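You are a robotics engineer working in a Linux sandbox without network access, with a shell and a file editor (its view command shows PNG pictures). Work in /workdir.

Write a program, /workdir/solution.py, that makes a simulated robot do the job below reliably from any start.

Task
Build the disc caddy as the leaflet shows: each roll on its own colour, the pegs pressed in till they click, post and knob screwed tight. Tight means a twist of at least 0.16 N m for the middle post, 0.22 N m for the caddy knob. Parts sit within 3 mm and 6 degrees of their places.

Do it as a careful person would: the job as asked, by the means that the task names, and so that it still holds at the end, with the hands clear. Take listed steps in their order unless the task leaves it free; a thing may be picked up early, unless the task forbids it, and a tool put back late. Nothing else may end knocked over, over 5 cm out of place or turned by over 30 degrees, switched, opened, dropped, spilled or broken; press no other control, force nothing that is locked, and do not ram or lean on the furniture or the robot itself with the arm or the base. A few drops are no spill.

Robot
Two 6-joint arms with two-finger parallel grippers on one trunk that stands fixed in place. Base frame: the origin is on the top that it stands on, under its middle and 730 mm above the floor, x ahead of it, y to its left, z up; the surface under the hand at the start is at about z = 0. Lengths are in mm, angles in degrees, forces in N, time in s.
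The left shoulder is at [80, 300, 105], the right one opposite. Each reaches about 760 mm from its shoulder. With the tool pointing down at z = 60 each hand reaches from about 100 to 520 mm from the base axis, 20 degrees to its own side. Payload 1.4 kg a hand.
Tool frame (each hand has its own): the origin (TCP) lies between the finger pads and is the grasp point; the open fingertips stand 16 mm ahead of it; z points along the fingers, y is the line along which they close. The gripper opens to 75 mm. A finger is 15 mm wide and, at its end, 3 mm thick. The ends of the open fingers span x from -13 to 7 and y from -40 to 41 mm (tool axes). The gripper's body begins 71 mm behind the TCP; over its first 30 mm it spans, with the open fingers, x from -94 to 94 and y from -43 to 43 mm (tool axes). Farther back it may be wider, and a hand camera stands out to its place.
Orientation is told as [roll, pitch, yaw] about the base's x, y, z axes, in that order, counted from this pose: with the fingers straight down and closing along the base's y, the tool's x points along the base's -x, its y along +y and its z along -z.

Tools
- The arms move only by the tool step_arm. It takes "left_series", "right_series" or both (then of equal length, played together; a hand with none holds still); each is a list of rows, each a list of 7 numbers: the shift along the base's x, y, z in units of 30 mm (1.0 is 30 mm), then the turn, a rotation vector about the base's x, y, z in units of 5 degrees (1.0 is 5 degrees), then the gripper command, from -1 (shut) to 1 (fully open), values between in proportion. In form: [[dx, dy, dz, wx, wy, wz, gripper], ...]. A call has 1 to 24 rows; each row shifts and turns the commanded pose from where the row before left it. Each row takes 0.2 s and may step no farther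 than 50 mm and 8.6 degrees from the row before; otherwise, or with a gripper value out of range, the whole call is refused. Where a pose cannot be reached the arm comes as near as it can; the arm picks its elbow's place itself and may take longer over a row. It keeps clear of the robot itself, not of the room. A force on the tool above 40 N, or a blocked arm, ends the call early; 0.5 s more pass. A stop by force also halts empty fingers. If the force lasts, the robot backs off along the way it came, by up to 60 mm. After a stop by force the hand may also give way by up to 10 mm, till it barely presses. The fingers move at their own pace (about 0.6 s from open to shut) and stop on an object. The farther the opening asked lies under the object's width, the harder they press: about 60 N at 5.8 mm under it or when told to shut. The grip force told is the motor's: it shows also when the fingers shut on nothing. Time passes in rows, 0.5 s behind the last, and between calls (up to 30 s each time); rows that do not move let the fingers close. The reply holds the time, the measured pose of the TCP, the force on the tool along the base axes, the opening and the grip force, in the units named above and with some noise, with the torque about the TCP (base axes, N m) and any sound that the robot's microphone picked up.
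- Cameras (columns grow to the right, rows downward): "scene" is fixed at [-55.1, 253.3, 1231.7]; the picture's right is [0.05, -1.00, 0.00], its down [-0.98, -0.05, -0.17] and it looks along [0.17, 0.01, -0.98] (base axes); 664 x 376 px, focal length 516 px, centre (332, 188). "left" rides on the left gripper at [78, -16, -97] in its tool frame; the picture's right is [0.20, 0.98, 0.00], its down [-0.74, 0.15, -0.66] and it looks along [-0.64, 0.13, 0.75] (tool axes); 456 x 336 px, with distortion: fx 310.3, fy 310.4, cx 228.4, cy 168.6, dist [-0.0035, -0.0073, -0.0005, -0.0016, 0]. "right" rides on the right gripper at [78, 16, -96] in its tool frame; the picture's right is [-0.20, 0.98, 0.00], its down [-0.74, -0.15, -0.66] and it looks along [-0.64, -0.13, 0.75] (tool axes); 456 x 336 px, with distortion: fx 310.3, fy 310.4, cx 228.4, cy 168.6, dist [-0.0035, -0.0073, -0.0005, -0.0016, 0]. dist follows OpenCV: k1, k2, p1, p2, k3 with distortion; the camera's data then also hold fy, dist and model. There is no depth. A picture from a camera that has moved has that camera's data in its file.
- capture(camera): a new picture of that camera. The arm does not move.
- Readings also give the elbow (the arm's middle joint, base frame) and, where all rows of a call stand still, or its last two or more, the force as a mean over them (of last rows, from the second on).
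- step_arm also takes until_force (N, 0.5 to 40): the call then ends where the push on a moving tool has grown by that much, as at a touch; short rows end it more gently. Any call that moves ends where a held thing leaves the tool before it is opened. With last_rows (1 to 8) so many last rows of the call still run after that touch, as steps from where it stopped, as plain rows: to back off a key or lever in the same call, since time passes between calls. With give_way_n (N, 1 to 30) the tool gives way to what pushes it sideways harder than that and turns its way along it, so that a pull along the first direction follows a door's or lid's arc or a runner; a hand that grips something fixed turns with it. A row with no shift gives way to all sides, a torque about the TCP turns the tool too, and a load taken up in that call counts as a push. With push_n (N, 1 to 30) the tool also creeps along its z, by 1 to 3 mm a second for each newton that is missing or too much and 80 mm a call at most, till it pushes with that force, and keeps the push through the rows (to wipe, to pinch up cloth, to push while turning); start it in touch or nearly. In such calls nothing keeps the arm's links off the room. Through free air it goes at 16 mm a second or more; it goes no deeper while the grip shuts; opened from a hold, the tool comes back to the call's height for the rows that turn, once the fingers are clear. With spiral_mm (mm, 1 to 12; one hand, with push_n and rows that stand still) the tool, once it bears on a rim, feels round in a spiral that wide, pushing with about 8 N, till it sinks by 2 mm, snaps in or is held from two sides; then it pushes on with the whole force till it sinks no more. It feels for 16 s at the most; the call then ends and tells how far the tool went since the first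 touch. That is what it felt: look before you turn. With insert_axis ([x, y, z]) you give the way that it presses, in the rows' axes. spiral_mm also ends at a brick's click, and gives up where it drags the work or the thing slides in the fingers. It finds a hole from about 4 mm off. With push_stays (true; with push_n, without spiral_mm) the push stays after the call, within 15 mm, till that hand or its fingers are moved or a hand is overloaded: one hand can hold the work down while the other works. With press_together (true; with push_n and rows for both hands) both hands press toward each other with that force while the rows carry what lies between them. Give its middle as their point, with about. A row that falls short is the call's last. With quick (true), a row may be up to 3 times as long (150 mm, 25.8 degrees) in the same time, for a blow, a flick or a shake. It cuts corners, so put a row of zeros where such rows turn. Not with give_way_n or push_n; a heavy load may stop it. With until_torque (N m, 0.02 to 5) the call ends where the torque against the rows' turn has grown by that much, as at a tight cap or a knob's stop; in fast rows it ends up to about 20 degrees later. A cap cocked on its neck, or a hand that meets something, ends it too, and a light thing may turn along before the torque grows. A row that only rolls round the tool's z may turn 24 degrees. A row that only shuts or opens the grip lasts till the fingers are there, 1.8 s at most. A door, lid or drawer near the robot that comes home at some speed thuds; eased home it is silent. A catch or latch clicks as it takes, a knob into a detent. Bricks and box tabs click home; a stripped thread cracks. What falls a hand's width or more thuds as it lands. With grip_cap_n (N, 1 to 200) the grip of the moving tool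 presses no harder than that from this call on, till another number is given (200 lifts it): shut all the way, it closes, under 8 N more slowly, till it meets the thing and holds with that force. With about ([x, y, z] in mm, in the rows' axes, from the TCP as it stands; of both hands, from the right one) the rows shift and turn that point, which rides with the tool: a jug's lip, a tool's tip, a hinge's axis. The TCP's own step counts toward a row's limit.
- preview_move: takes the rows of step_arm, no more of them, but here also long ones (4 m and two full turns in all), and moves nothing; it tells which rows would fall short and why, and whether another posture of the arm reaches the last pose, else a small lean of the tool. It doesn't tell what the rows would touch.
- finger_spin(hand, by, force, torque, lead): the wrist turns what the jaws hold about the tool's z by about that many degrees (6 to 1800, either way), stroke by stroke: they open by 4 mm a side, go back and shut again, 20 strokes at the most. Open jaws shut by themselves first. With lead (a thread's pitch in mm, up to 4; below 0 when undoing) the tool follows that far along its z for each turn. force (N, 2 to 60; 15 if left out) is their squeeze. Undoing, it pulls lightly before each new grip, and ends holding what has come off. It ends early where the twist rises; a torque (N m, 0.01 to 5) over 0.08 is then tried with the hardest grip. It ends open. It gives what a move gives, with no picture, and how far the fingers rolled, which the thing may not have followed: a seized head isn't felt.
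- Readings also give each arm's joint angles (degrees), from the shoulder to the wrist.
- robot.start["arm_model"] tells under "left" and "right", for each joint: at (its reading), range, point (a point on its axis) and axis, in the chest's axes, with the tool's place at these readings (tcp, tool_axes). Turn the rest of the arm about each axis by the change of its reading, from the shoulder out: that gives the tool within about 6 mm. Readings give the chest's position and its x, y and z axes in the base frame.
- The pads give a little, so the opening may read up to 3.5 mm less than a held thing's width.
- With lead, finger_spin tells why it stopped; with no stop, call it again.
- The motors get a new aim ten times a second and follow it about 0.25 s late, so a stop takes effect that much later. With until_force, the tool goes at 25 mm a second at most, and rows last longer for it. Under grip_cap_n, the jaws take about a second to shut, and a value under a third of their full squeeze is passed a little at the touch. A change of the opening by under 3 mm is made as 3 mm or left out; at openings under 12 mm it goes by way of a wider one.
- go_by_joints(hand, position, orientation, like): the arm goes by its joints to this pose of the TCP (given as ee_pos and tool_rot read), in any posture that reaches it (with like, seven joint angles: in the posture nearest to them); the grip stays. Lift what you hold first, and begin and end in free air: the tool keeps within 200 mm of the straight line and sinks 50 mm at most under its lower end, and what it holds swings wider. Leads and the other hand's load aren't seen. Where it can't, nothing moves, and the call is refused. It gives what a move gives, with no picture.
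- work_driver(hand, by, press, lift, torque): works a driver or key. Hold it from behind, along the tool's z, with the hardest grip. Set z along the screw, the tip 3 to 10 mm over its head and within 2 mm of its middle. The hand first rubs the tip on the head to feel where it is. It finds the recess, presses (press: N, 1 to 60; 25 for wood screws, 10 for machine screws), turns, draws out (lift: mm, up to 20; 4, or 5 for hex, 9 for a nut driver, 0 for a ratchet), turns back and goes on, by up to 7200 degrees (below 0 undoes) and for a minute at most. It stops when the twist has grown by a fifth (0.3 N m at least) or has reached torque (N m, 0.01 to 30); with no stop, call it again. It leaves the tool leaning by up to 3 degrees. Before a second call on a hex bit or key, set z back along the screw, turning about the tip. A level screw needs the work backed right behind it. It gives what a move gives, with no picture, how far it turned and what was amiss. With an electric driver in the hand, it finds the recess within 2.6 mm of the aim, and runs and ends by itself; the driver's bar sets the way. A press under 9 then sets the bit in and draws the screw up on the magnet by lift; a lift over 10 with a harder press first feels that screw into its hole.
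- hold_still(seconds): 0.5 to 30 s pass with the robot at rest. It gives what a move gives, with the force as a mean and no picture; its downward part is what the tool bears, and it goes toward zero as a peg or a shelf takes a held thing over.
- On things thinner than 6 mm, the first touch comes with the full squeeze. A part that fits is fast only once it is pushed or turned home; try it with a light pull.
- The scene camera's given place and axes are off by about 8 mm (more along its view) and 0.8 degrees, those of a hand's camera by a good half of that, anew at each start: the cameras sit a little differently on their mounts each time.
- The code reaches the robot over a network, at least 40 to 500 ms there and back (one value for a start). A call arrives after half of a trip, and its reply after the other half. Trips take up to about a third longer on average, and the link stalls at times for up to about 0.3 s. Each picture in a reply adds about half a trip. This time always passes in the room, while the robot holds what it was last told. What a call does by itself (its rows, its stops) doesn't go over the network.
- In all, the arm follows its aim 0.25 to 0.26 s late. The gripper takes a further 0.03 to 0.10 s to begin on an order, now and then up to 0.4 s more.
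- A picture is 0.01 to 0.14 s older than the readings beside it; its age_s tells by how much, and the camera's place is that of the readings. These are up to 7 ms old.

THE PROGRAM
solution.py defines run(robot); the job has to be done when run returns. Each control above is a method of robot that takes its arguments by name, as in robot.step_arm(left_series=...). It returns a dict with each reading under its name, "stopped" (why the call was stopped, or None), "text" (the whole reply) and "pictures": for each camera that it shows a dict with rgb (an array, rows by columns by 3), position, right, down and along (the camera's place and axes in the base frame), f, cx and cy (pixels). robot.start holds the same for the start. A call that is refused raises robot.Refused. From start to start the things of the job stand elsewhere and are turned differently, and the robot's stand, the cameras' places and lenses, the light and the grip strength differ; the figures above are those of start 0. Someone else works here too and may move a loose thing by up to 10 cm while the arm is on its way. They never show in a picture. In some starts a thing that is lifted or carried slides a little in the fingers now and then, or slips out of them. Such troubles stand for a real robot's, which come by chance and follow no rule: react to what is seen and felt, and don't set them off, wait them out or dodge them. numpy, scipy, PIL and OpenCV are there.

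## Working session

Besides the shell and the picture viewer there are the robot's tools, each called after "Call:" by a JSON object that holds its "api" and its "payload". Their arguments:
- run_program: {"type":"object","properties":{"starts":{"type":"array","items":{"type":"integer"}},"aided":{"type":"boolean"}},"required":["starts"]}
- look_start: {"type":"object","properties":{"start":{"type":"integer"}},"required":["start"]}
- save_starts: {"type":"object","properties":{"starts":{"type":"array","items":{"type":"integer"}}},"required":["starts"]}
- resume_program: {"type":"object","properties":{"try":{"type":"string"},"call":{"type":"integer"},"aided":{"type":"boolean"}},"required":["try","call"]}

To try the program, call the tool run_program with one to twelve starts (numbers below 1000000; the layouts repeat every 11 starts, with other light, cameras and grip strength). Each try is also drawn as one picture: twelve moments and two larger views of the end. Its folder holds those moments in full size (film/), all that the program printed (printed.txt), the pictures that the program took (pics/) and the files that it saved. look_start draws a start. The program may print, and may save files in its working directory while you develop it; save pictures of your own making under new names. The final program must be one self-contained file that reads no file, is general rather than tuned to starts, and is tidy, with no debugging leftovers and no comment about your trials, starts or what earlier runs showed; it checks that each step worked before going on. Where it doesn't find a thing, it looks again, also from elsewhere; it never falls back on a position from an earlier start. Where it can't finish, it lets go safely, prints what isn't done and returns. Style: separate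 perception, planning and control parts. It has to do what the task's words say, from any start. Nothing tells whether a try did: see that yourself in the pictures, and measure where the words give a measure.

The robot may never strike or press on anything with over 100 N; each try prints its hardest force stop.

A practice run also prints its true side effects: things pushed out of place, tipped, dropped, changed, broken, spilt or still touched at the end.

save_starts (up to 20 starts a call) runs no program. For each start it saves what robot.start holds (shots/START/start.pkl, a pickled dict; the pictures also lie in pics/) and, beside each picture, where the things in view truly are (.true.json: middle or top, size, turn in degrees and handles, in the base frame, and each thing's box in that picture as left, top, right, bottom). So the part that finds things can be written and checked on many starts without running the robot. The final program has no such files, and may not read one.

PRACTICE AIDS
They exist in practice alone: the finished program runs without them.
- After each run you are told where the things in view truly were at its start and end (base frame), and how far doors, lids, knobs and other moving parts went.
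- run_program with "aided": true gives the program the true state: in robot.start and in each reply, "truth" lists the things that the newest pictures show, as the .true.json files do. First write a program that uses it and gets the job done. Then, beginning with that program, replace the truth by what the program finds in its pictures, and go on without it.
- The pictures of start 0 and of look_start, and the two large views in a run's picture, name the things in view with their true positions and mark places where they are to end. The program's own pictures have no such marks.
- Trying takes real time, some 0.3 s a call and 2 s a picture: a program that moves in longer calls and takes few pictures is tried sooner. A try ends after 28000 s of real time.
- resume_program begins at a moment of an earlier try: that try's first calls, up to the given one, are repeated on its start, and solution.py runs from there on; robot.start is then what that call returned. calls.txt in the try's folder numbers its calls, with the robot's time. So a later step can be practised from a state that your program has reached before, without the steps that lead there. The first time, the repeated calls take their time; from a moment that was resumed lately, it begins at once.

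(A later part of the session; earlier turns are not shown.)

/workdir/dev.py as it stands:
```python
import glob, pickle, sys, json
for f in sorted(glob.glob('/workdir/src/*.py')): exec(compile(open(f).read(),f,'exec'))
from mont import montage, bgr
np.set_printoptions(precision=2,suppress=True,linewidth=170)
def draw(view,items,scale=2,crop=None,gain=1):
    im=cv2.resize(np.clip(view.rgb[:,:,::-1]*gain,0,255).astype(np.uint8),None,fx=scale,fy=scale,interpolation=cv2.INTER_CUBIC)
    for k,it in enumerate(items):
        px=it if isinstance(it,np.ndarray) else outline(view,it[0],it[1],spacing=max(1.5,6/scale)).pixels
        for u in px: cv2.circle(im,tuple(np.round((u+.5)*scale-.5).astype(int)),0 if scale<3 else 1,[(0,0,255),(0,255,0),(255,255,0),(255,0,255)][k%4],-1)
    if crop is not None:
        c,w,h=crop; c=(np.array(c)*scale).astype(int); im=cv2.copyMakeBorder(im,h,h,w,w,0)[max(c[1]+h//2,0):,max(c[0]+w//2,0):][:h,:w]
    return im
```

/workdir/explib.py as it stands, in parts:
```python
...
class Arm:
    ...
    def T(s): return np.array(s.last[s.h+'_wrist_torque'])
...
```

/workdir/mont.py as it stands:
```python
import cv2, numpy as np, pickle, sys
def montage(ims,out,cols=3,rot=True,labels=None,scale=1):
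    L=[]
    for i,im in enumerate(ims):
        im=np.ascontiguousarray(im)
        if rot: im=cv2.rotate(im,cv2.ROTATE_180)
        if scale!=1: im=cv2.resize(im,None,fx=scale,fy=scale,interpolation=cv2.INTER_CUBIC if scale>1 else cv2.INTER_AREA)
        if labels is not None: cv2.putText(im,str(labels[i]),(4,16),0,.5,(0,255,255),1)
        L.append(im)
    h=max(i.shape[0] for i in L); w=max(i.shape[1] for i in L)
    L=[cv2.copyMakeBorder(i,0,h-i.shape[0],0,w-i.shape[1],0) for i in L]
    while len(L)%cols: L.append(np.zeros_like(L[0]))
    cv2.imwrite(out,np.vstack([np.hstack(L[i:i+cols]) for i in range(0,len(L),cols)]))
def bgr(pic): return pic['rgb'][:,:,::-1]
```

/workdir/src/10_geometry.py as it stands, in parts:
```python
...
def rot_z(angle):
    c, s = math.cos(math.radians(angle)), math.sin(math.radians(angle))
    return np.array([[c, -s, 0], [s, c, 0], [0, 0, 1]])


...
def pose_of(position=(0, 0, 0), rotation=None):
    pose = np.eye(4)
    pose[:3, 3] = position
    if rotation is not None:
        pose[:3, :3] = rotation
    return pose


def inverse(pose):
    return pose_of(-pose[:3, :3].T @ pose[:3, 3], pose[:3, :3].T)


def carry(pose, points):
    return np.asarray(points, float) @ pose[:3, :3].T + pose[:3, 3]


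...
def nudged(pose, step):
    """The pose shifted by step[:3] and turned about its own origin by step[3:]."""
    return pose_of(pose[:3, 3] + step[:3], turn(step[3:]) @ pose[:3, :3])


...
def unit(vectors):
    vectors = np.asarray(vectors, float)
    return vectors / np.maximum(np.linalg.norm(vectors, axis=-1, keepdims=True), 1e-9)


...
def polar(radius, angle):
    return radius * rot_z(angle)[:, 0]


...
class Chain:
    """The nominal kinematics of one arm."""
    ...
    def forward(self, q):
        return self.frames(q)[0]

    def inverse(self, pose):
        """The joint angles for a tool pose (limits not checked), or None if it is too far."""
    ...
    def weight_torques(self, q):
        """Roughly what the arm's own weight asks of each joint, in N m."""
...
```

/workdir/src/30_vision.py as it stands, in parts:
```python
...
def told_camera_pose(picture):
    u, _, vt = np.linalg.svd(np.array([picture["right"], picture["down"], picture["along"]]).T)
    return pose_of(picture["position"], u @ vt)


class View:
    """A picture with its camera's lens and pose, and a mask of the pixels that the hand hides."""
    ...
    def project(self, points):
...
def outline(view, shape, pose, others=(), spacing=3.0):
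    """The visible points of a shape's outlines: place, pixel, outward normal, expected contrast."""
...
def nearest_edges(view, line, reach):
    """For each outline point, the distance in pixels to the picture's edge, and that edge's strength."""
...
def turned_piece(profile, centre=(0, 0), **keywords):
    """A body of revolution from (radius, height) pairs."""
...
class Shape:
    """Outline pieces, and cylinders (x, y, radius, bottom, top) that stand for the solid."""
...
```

View /workdir/tmp/a.png

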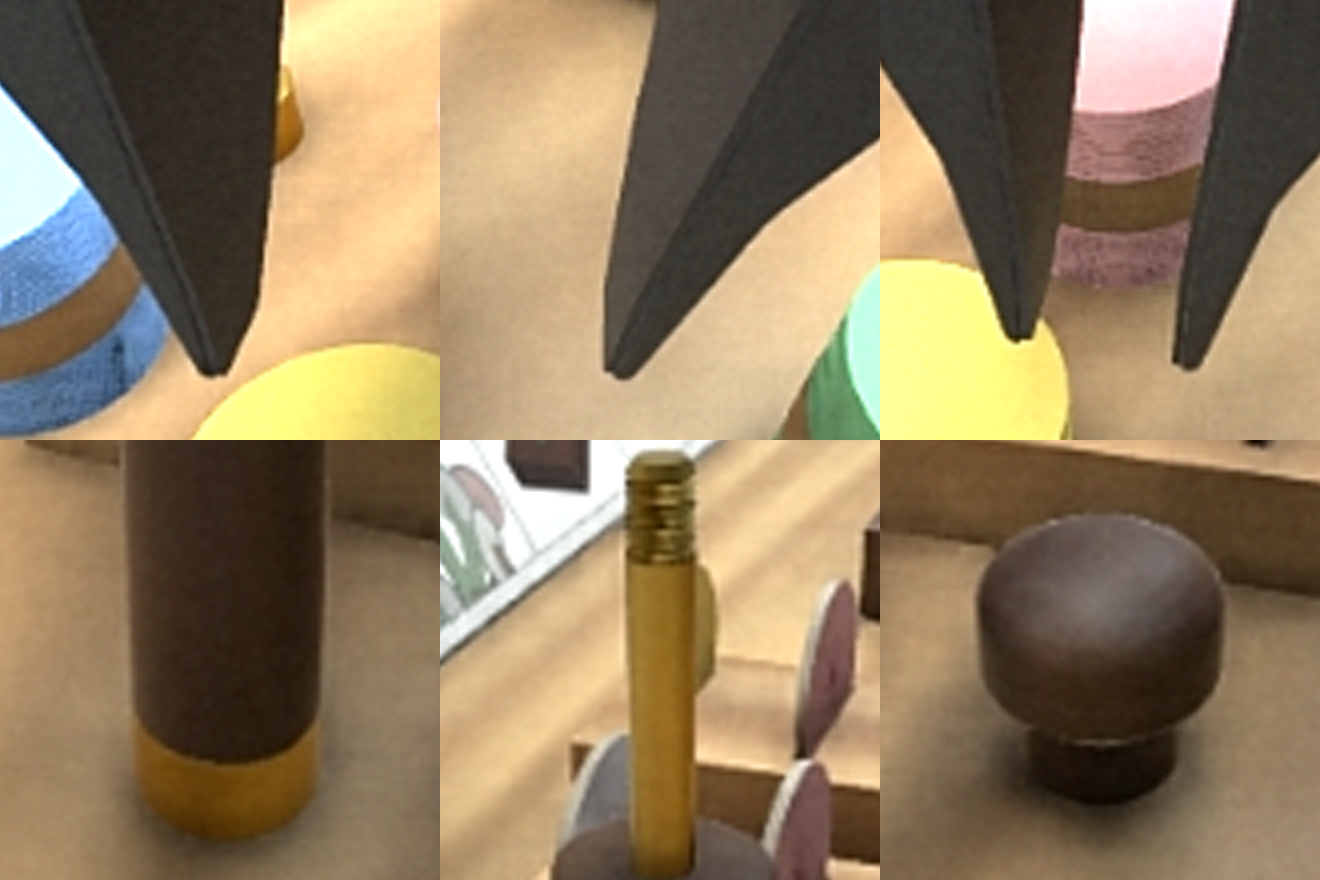

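```bash
cd /workdir; cat > devba.py <<'EOF'
exec(open('/workdir/dev.py').read())
CH={h:Chain(h) for h in('left','right')}
def read_tool(r,h): return pose_of(r[h+'_ee_pos'],Rotation.from_euler('xyz',r[h+'_tool_rot'],degrees=True).as_matrix()@TOOL_DOWN)
def mount_of(start,h): return inverse(read_tool(start,h))@told_camera_pose(start['pictures'][h])
def hulldist(view,piece,pose,px):
    p=view.project(carry(pose,piece.points)); ring=cv2.convexHull(p.astype(np.float32),returnPoints=False).ravel()
    a=p[ring]; e=np.roll(a,-1,0)-a; ok=np.linalg.norm(e,axis=1)>.02; a=a[ok]; n=unit(e[ok][:,::-1]*[1,-1])
    return (px@n.T-(a*n).sum(1)).max(1)
def measure(view,shape,pose,reach,others=()):
    l=outline(view,shape,pose,others,spacing=2.5); g,s=nearest_edges(view,l,reach); ok=s>6
    px=l.pixels+l.normals*g[:,None]
    return [(k,px[ok&(l.piece==k)]) for k in np.unique(l.piece[ok])]
def resid(view,shape,pose,m): return np.concatenate([hulldist(view,shape.pieces[k],pose,px) for k,px in m]) if m else np.zeros(0)
def true_tool(h,q,th):
    ch=CH[h]; return ch.forward(q+th[:6]+np.r_[0,th[6:10],0]*(ch.weight_torques(q)-[0,0,0,0,0,0]))
def true_cam(h,q,th,mount): return true_tool(h,q,th)@nudged(mount,th[10:16])
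def solve(views,build,D,sig,reaches,nuis=(.3,.3,.3,.1,.1,.1),verbose=True,w0=.15):
    """build(D,i)->(campose,focal scale,[(shape,pose)]); D dict, sig dict of prior sigmas"""
    D=dict(D); D0=dict(D); names=list(sig); n=len(names); N=[np.zeros(6) for v in views]; f0=[v.focal.copy() for v in views]
    def setup(i,DD,dn):
        cp,fs,items=build(DD,i); views[i].pose=nudged(cp,dn); views[i].focal=f0[i]*fs; return items
    for reach in reaches:
        H=np.zeros((n+6*len(views),)*2); b=np.zeros(len(H)); allr=[]
        for i,v in enumerate(views):
            items=setup(i,D,N[i]); M=[measure(v,s,p,reach) for s,p in items]
            def f(DD,dn): 
                it=setup(i,DD,dn); return np.concatenate([resid(v,s,p,m) for (s,p),m in zip(it,M)])
            r=f(D,N[i]); allr.append(r)
            J=np.array([(f(dict(D,**{k:D[k]+.02}),N[i])-r)/.02 for k in names]+[(f(D,N[i]+e*.02)-r)/.02 for e in np.eye(6)]).T
            w=w0/.09/(1+(r/(reach/4))**2); ix=np.r_[:n,n+6*i:n+6*i+6]
            H[np.ix_(ix,ix)]+=J.T@(J*w[:,None]); b[ix]-=J.T@(w*r)
        pr=np.r_[[sig[k] for k in names],np.tile(nuis,len(views))]**-2.; cur=np.r_[[D[k]-D0[k] for k in names],np.ravel(N)]
        x=np.linalg.solve(H+np.diag(pr),b-pr*cur); sd=np.sqrt(np.diag(np.linalg.inv(H+np.diag(pr))))
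        for k,d in zip(names,x): D[k]+=d
        N=[a+d for a,d in zip(N,x[n:].reshape(-1,6))]
    for i in range(len(views)): setup(i,D,N[i])
    if verbose: print(' '.join(f'{k}={D[k]:.2f}({s:.2f})' for k,s in zip(names,sd)),'| med',np.median(abs(np.concatenate(allr))).round(3),'nuis',np.std(N,0))
    return D
EOF
cat > m1.py <<'EOF'
exec(open('/workdir/devba.py').read())
import functools
st=pickle.load(open('shots/8/start.pkl','rb')); mount=mount_of(st,'left')
L=pickle.load(open('runs/004_start8/log.pkl','rb'))
S=[l for l in L if l['kind']=='shot' and l['tag']=='base'][:37]
a=np.array([s['pic']['rgb'] for s in S]).astype(np.float32)
fm=(np.percentile(a[...,0]-a[...,2],75,axis=0)<8)&(np.percentile(a.mean(3),75,axis=0)<90)
fm=cv2.dilate(cv2.morphologyEx(fm.astype(np.uint8),cv2.MORPH_OPEN,np.ones((3,3))),np.ones((9,9)))
S=S[::2]+S[31:37:2]
views=[View(s['pic']) for s in S]
for v in views: v.hidden=fm
Q=[CH['left'].inverse(v.pose@inverse(mount)) for v in views]
COL=np.array([[80,140,95],[80,120,180],[190,130,135],[190,195,205],[190,170,60]],float)
@functools.lru_cache(200)
def base(R,zb,rp,ro,zr,rs,da,zs,rh,rso,rst,zst):
    P=[turned_piece([(R,0),(R,zb)],contrast=unit([1,.8,.4]),span=(zb-1,99))]; C=[(0,0,R,0,zb)]
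    for k in range(5):
        P.append(turned_piece([(ro,zb),(ro,zr)],polar(rp,72*k),contrast=unit([60,45,45]-COL[k])))
        for s in(-1,1):
            c=polar(rs,72*k+s*da); C.append((c[0],c[1],rso,zb,zs))
            P.append(turned_piece([(rh,zs)],c,contrast=unit([1,.8,.1])))
            P.append(turned_piece([(rso,zs)],c,contrast=unit([-.7,-.7,.5])))
    P.append(turned_piece([(rst,zb),(rst,zst)],contrast=unit([-.7,-.7,.5])))
    return Shape(P,C)
dims=dict(R=103.4,zb=22.,rp=58.3,ro=28.4,zr=23.,rs=88.8,da=15.9,zs=30.2,rh=4.25,rso=7.2,rst=3.5,zst=36.)
th=[.32,-.43,.62,.84,2.27,.7,0,-.12,.98,.4,1.85,0,1.35-4,.13,.42,-1.2]
D=dict(dims,**{f't{i}':t for i,t in enumerate(th)},x=281,y=154.3,z=0,yaw=43.8,f=0,k=0)
def build(D,i):
    th=np.array([D[f't{j}'] for j in range(16)])
    return true_cam('left',Q[i],th,mount),1+D['f']/100,[(base(*[D[k] for k in dims]),pose_of([D['x'],D['y'],D['z']],rot_z(D['yaw'])))]
sig={**{f't{i}':s for i,s in enumerate([2]*6+[.3,.3,1,1]+[4]*3+[1]*3)},'x':10,'y':10,'yaw':3}
D=solve(views,build,D,sig,(8,6,4),nuis=(1,1,1,.3,.3,.3))
sig.update({k:3 for k in dims if k!='zb'}); sig['f']=3
D=solve(views,build,D,sig,(3,3,2.5,2,2))
pickle.dump(D,open('tmp/m1.pkl','wb'))
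montage([draw(views[i],build(D,i)[2],3,((228,110),1100,620),1.3) for i in(15,20)],'tmp/a.png',cols=1)
EOF
time python3 m1.py
```

```text
t0=3.49(0.13) t1=-3.66(0.10) t2=0.43(0.07) t3=1.04(0.09) t4=2.17(0.06) t5=6.41(0.24) t6=0.22(0.01) t7=0.10(0.00) t8=2.28(0.18) t9=4.65(0.36) t10=8.27(0.24) t11=15.86(0.53) t12=8.25(0.40) t13=0.64(0.06) t14=-0.34(0.07) t15=5.74(0.23) x=268.11(0.47) y=144.43(0.54) yaw=39.71(0.21) | med 1.341 nuis [2.13 2.81 3.06 0.85 0.63 0.27]
t0=4.89(0.11) t1=-1.70(0.07) t2=1.00(0.08) t3=-0.95(0.07) t4=2.32(0.03) t5=12.38(0.20) t6=0.14(0.01) t7=0.22(0.00) t8=1.03(0.08) t9=0.11(0.17) t10=1.93(0.31) t11=26.75(0.43) t12=-0.01(0.59) t13=0.32(0.03) t14=0.12(0.03) t15=10.68(0.20) x=267.25(0.35) y=138.67(0.43) yaw=39.12(0.13) R=104.44(0.29) rp=58.81(0.16) ro=28.58(0.08) zr=23.28(0.05) rs=89.44(0.25) da=15.89(0.01) zs=30.66(0.05) rh=4.83(0.02) rso=7.06(0.02) rst=3.90(0.05) zst=32.09(0.16) f=-1.98(0.10) | med 0.41 nuis [0.35 0.29 0.66 0.11 0.14 0.14]
real	0m13.900s
user	0m23.067s
sys	0m0.259s
```

View /workdir/tmp/a.png

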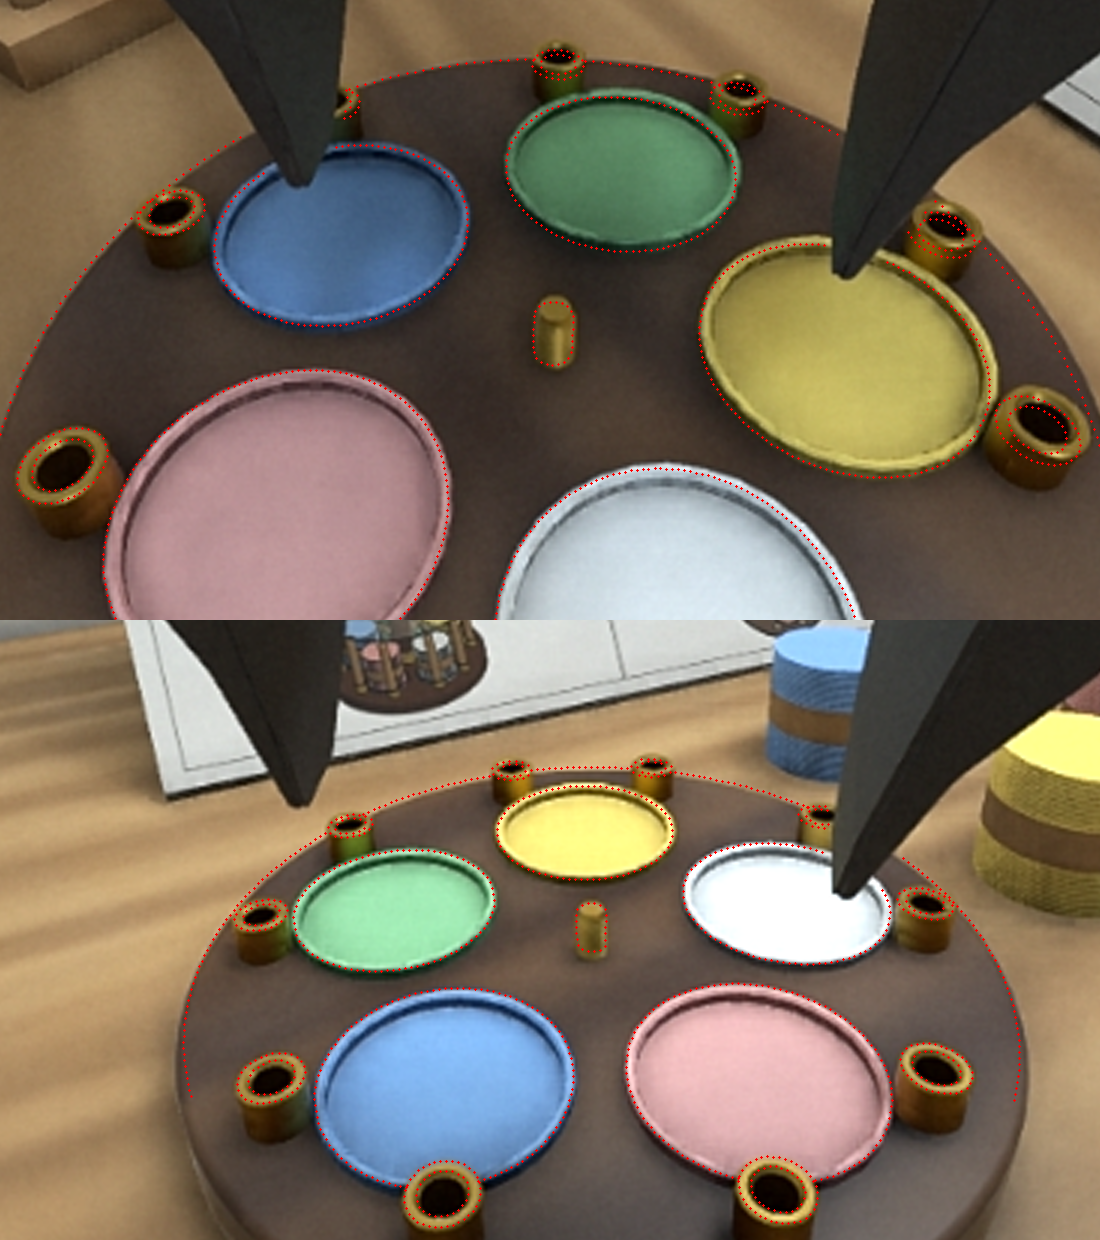

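```bash
cd /workdir; python3 - <<'EOF'
s=open('m1.py').read()
s=s.replace("1.35-4,","1.35+4.2,").replace("[.32,-.43,.62,.84,2.27,.7,","[.55,-.36,.45,.92,2.37,.95,")
s=s.replace("def base(R,zb,rp","def base(R,bev,zb,rp").replace("dims=dict(R=103.4,","dims=dict(R=105,bev=2.,")
s=s.replace("turned_piece([(R,0),(R,zb)],contrast=unit([1,.8,.4]),span=(zb-1,99))","turned_piece([(R,0)]+[(R-bev+bev*np.cos(a),zb-bev+bev*np.sin(a)) for a in np.linspace(0,np.pi/2,4)],contrast=unit([1,.8,.4]),span=(zb-6,99))").replace("C=[(0,0,R,0,zb)]","C=[]")
s=s.replace("(8,6,4),nuis=(1,1,1,.3,.3,.3))","(6,5,4,3),nuis=(1,1,1,.3,.3,.3))")
s=s.replace("(3,3,2.5,2,2))","(3,3,2.5,2,2,2,2))")
open('m1.py','w').write(s)
EOF
time python3 m1.py
```

```text
t0=1.77(0.09) t1=-0.62(0.09) t2=0.98(0.07) t3=0.23(0.08) t4=2.50(0.05) t5=4.36(0.19) t6=0.01(0.01) t7=-0.02(0.00) t8=1.05(0.18) t9=0.39(0.34) t10=3.71(0.23) t11=7.89(0.42) t12=3.22(0.37) t13=0.29(0.06) t14=0.19(0.07) t15=2.41(0.18) x=276.74(0.38) y=150.03(0.43) yaw=42.54(0.16) | med 0.413 nuis [0.91 0.7  0.53 0.14 0.2  0.14]
t0=2.50(0.08) t1=-0.81(0.06) t2=1.12(0.07) t3=-0.47(0.06) t4=2.32(0.02) t5=8.40(0.15) t6=0.07(0.01) t7=0.07(0.00) t8=0.91(0.07) t9=-0.02(0.15) t10=1.90(0.29) t11=16.96(0.32) t12=1.29(0.55) t13=0.15(0.03) t14=0.52(0.03) t15=6.47(0.15) x=274.63(0.28) y=146.82(0.35) yaw=41.72(0.11) R=106.62(0.28) bev=10.49(0.17) rp=57.73(0.15) ro=28.19(0.07) zr=22.57(0.05) rs=87.95(0.23) da=15.92(0.01) zs=30.28(0.04) rh=4.91(0.02) rso=6.95(0.02) rst=3.90(0.04) zst=31.20(0.15) f=0.30(0.09) | med 0.142 nuis [0.43 0.28 0.14 0.05 0.07 0.13]
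real	0m20.618s
user	0m34.496s
sys	0m0.262s
```

View /workdir/tmp/a.png

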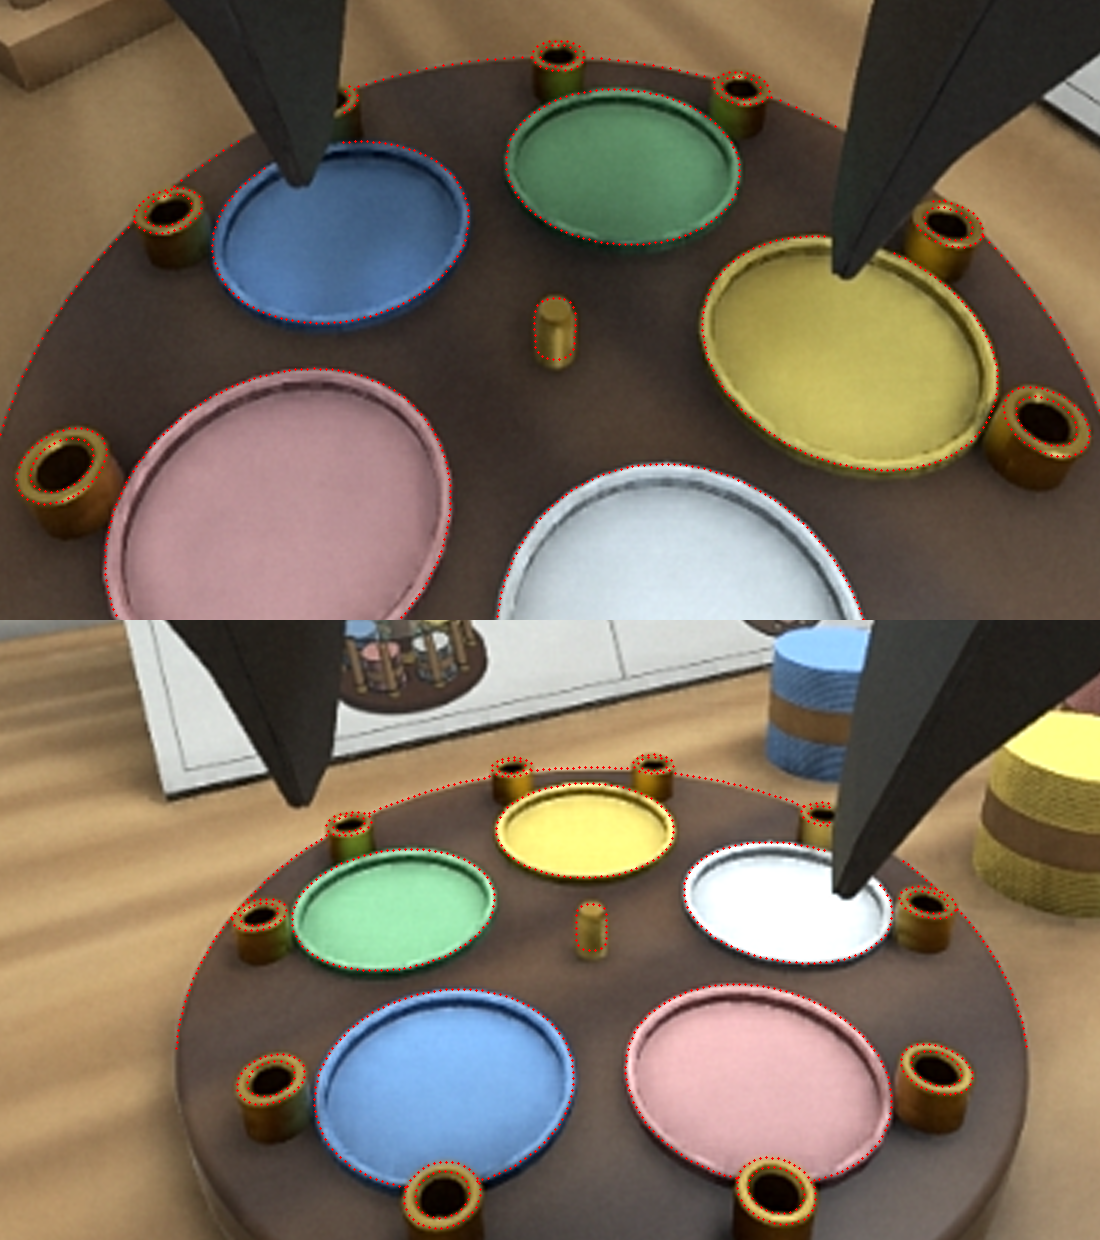

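```bash
cd /workdir && ls -la . src runs && cat src/00_head.py src/10_geometry.py
```

```text
.:
total 108
drwxr-xr-x  8 agent agent 4096 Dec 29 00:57 .
drwxr-xr-x 22 root  root  4096 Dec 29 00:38 ..
-rw-r--r--  1 agent agent 5069 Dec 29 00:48 ba0.py
-rw-r--r--  1 agent agent 1035 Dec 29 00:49 ba1.py
-rw-r--r--  1 agent agent  854 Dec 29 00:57 dev.py
-rw-r--r--  1 agent agent 2775 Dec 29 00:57 devba.py
-rw-r--r--  1 agent agent 1951 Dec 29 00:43 e1.py
-rw-r--r--  1 agent agent 1566 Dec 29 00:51 e2.py
-rw-r--r--  1 agent agent  606 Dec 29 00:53 e3.py
-rw-r--r--  1 agent agent 2259 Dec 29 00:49 em0.py
-rw-r--r--  1 agent agent 2801 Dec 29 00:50 em1.py
-rw-r--r--  1 agent agent 5606 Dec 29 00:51 explib.py
-rw-r--r--  1 agent agent  843 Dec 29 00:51 fm0.py
-rw-r--r--  1 agent agent 1360 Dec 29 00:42 kin0.py
-rw-r--r--  1 agent agent 2285 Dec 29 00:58 m1.py
-rw-r--r--  1 agent agent  771 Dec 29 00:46 mont.py
drwxr-xr-x  2 agent agent 4096 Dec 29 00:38 pics
drwxr-xr-x  7 agent agent 4096 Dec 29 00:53 runs
drwxr-xr-x 22 agent agent 4096 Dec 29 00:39 shots
-rw-r--r--  1 agent agent 6212 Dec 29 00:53 solution.py
drwxr-xr-x  2 agent agent 4096 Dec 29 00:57 src
drwxr-xr-x  3 agent agent 4096 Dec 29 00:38 start0
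drwxr-xr-x  2 agent agent 4096 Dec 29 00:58 tmp
-rw-r--r--  1 agent agent 1883 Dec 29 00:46 vis0.py

runs:
total 28
drwxr-xr-x 7 agent agent 4096 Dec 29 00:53 .
drwxr-xr-x 8 agent agent 4096 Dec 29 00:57 ..
drwxr-xr-x 3 agent agent 4096 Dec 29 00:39 002_start1
drwxr-xr-x 4 agent agent 4096 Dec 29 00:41 003_start8
drwxr-xr-x 4 agent agent 4096 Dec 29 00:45 004_start8
drwxr-xr-x 4 agent agent 4096 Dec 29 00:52 005_start8
drwxr-xr-x 4 agent agent 4096 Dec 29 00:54 006_start8

src:
total 32
drwxr-xr-x 2 agent agent 4096 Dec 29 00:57 .
drwxr-xr-x 8 agent agent 4096 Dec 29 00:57 ..
-rw-r--r-- 1 agent agent  265 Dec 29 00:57 00_head.py
-rw-r--r-- 1 agent agent 6063 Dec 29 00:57 10_geometry.py
-rw-r--r-- 1 agent agent 9576 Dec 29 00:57 30_vision.py
"""Build the disc caddy: post, five rolls, ten pegs, lid, collar, knob."""

import itertools
import math
from dataclasses import dataclass, field

import cv2
import numpy as np
from scipy.optimize import least_squares
from scipy.spatial.transform import Rotation


# ======================================================================================
# Geometry and kinematics (mm, degrees; a pose is a 4 x 4 matrix)
# ======================================================================================

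UP = np.array([0.0, 0.0, 1.0])
TOOL_DOWN = np.diag([-1.0, 1.0, -1.0])
JOINT_RANGE = np.array([[-148, 173], [-88, 118], [2, 175], [-88, 88], [2, 178], [-118, 118]], float)
UPPER_ARM, FOREARM, WRIST = 264.0, np.array([245.0, 0.0, 60.0]), 74.0
WRIST_TO_TCP = np.array([-44.05, 0.0, -166.3])


def rot_x(angle):
    c, s = math.cos(math.radians(angle)), math.sin(math.radians(angle))
    return np.array([[1, 0, 0], [0, c, -s], [0, s, c]])


def rot_y(angle):
    c, s = math.cos(math.radians(angle)), math.sin(math.radians(angle))
    return np.array([[c, 0, s], [0, 1, 0], [-s, 0, c]])


def rot_z(angle):
    c, s = math.cos(math.radians(angle)), math.sin(math.radians(angle))
    return np.array([[c, -s, 0], [s, c, 0], [0, 0, 1]])


def turn(rotvec):
    return cv2.Rodrigues(np.radians(np.asarray(rotvec, float)))[0]


def turn_vector(rotation):
    return Rotation.from_matrix(rotation).as_rotvec(degrees=True)


def pose_of(position=(0, 0, 0), rotation=None):
    pose = np.eye(4)
    pose[:3, 3] = position
    if rotation is not None:
        pose[:3, :3] = rotation
    return pose


def inverse(pose):
    return pose_of(-pose[:3, :3].T @ pose[:3, 3], pose[:3, :3].T)


def carry(pose, points):
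    return np.asarray(points, float) @ pose[:3, :3].T + pose[:3, 3]


def shifted(pose, shift):
    return pose_of(pose[:3, 3] + shift, pose[:3, :3])


def raised(pose, height):
    return shifted(pose, height * UP)


def nudged(pose, step):
    """The pose shifted by step[:3] and turned about its own origin by step[3:]."""
    return pose_of(pose[:3, 3] + step[:3], turn(step[3:]) @ pose[:3, :3])


def difference(pose, origin):
    """The step for which nudged(origin, step) is pose."""
    return np.r_[pose[:3, 3] - origin[:3, 3], turn_vector(pose[:3, :3] @ origin[:3, :3].T)]


def swung(pose, centre, rotation):
    """The pose turned about a point."""
    return pose_of(centre + rotation @ (pose[:3, 3] - centre), rotation @ pose[:3, :3])


def length(vector):
    return float(np.linalg.norm(vector))


def unit(vectors):
    vectors = np.asarray(vectors, float)
    return vectors / np.maximum(np.linalg.norm(vectors, axis=-1, keepdims=True), 1e-9)


def heading(vector):
    return math.degrees(math.atan2(vector[1], vector[0]))


def polar(radius, angle):
    return radius * rot_z(angle)[:, 0]


def lean_of(pose):
    """The angle between the z axis of a pose and the vertical."""
    return math.degrees(math.acos(np.clip(pose[2, 2], -1, 1)))


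def tool_pose(position, yaw, pitch=0.0):
    """A tool that closes level, faces along yaw, and whose fingers point ahead by pitch."""
    return pose_of(position, rot_z(yaw) @ rot_y(-pitch) @ TOOL_DOWN)


class Chain:
    """The nominal kinematics of one arm."""

    def __init__(self, side):
        self.sign = 1.0 if side == "left" else -1.0
        self.foot = np.array([60.0, 300.0 * self.sign, 105.0])

    def frames(self, q):
        """The tool pose, a point on each joint's axis, and the axes."""
        s = self.sign
        r1 = rot_z(-s * q[0])
        r4 = r1 @ rot_y(q[1] + q[2] + q[3] - 180)
        r5 = r4 @ rot_x(s * (q[4] - 90))
        r6 = r5 @ rot_z(s * q[5])
        shoulder = self.foot + 20 * r1[:, 0]
        elbow = shoulder + r1 @ rot_y(q[1])[:, 2] * UPPER_ARM
        wrist = elbow + r1 @ rot_y(q[1] + q[2] - 90) @ FOREARM
        hub = wrist - WRIST * r4[:, 2]
        points = np.array([self.foot, shoulder, elbow, wrist, hub, hub])
        axes = np.array([-s * UP, r1[:, 1], r1[:, 1], r1[:, 1], s * r4[:, 0], s * r5[:, 2]])
        return pose_of(hub + r6 @ WRIST_TO_TCP, r6 @ TOOL_DOWN), points, axes

    def forward(self, q):
        return self.frames(q)[0]

    def inverse(self, pose):
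        """The joint angles for a tool pose (limits not checked), or None if it is too far."""
        r6 = pose[:3, :3] @ TOOL_DOWN
        hub = pose[:3, 3] - r6 @ WRIST_TO_TCP - self.foot
        swing = heading(hub)
        m = rot_z(-swing) @ r6
        pitch = math.degrees(math.atan2(m[0, 2], m[2, 2]))
        roll = -math.degrees(math.asin(np.clip(m[1, 2], -1, 1)))
        spin = math.degrees(math.atan2(m[1, 0], m[1, 1]))
        out, _, up = rot_z(-swing) @ hub + WRIST * rot_y(pitch)[:, 2] - [20, 0, 0]
        fore = length(FOREARM)
        cosine = (out ** 2 + up ** 2 - UPPER_ARM ** 2 - fore ** 2) / (2 * UPPER_ARM * fore)
        if abs(cosine) > 1:
            return None
        bend = math.acos(cosine)
        q2 = math.degrees(math.atan2(out, up) - math.atan2(fore * math.sin(bend), UPPER_ARM + fore * cosine))
        q3 = math.degrees(bend + math.atan2(FOREARM[2], FOREARM[0]))
        s = self.sign
        return np.array([-s * swing, q2, q3, pitch + 180 - q2 - q3, 90 + s * roll, s * spin])

    def jacobian(self, q):
        """The tool's shift (mm) and turn (degrees) for one degree of each joint."""
        pose, points, axes = self.frames(q)
        return np.vstack([np.radians(np.cross(axes, pose[:3, 3] - points)).T, axes.T])

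    def weight_torques(self, q):
        """Roughly what the arm's own weight asks of each joint, in N m."""
        pose, points, axes = self.frames(q)
        torques = np.zeros(6)
        masses = [(1.4, (points[1] + points[2]) / 2, 2), (1.0, (points[2] + points[3]) / 2, 3),
                  (0.4, points[3], 3), (0.4, points[4], 4), (0.9, carry(pose, [-30, 0, -95]), 6)]
        for mass, centre, count in masses:
            lever = centre - points[:count]
            torques[:count] += 0.00981 * mass * (axes[:count, 1] * lever[:, 0] - axes[:count, 0] * lever[:, 1])
        return torques


def joint_margin(q):
    """How far the joints are from their ends and the elbow from being stretched, in degrees."""
    if q is None:
        return -90.0
    return float(min((q - JOINT_RANGE[:, 0]).min(), (JOINT_RANGE[:, 1] - q).min(), (q[2] - 30) / 2))
```

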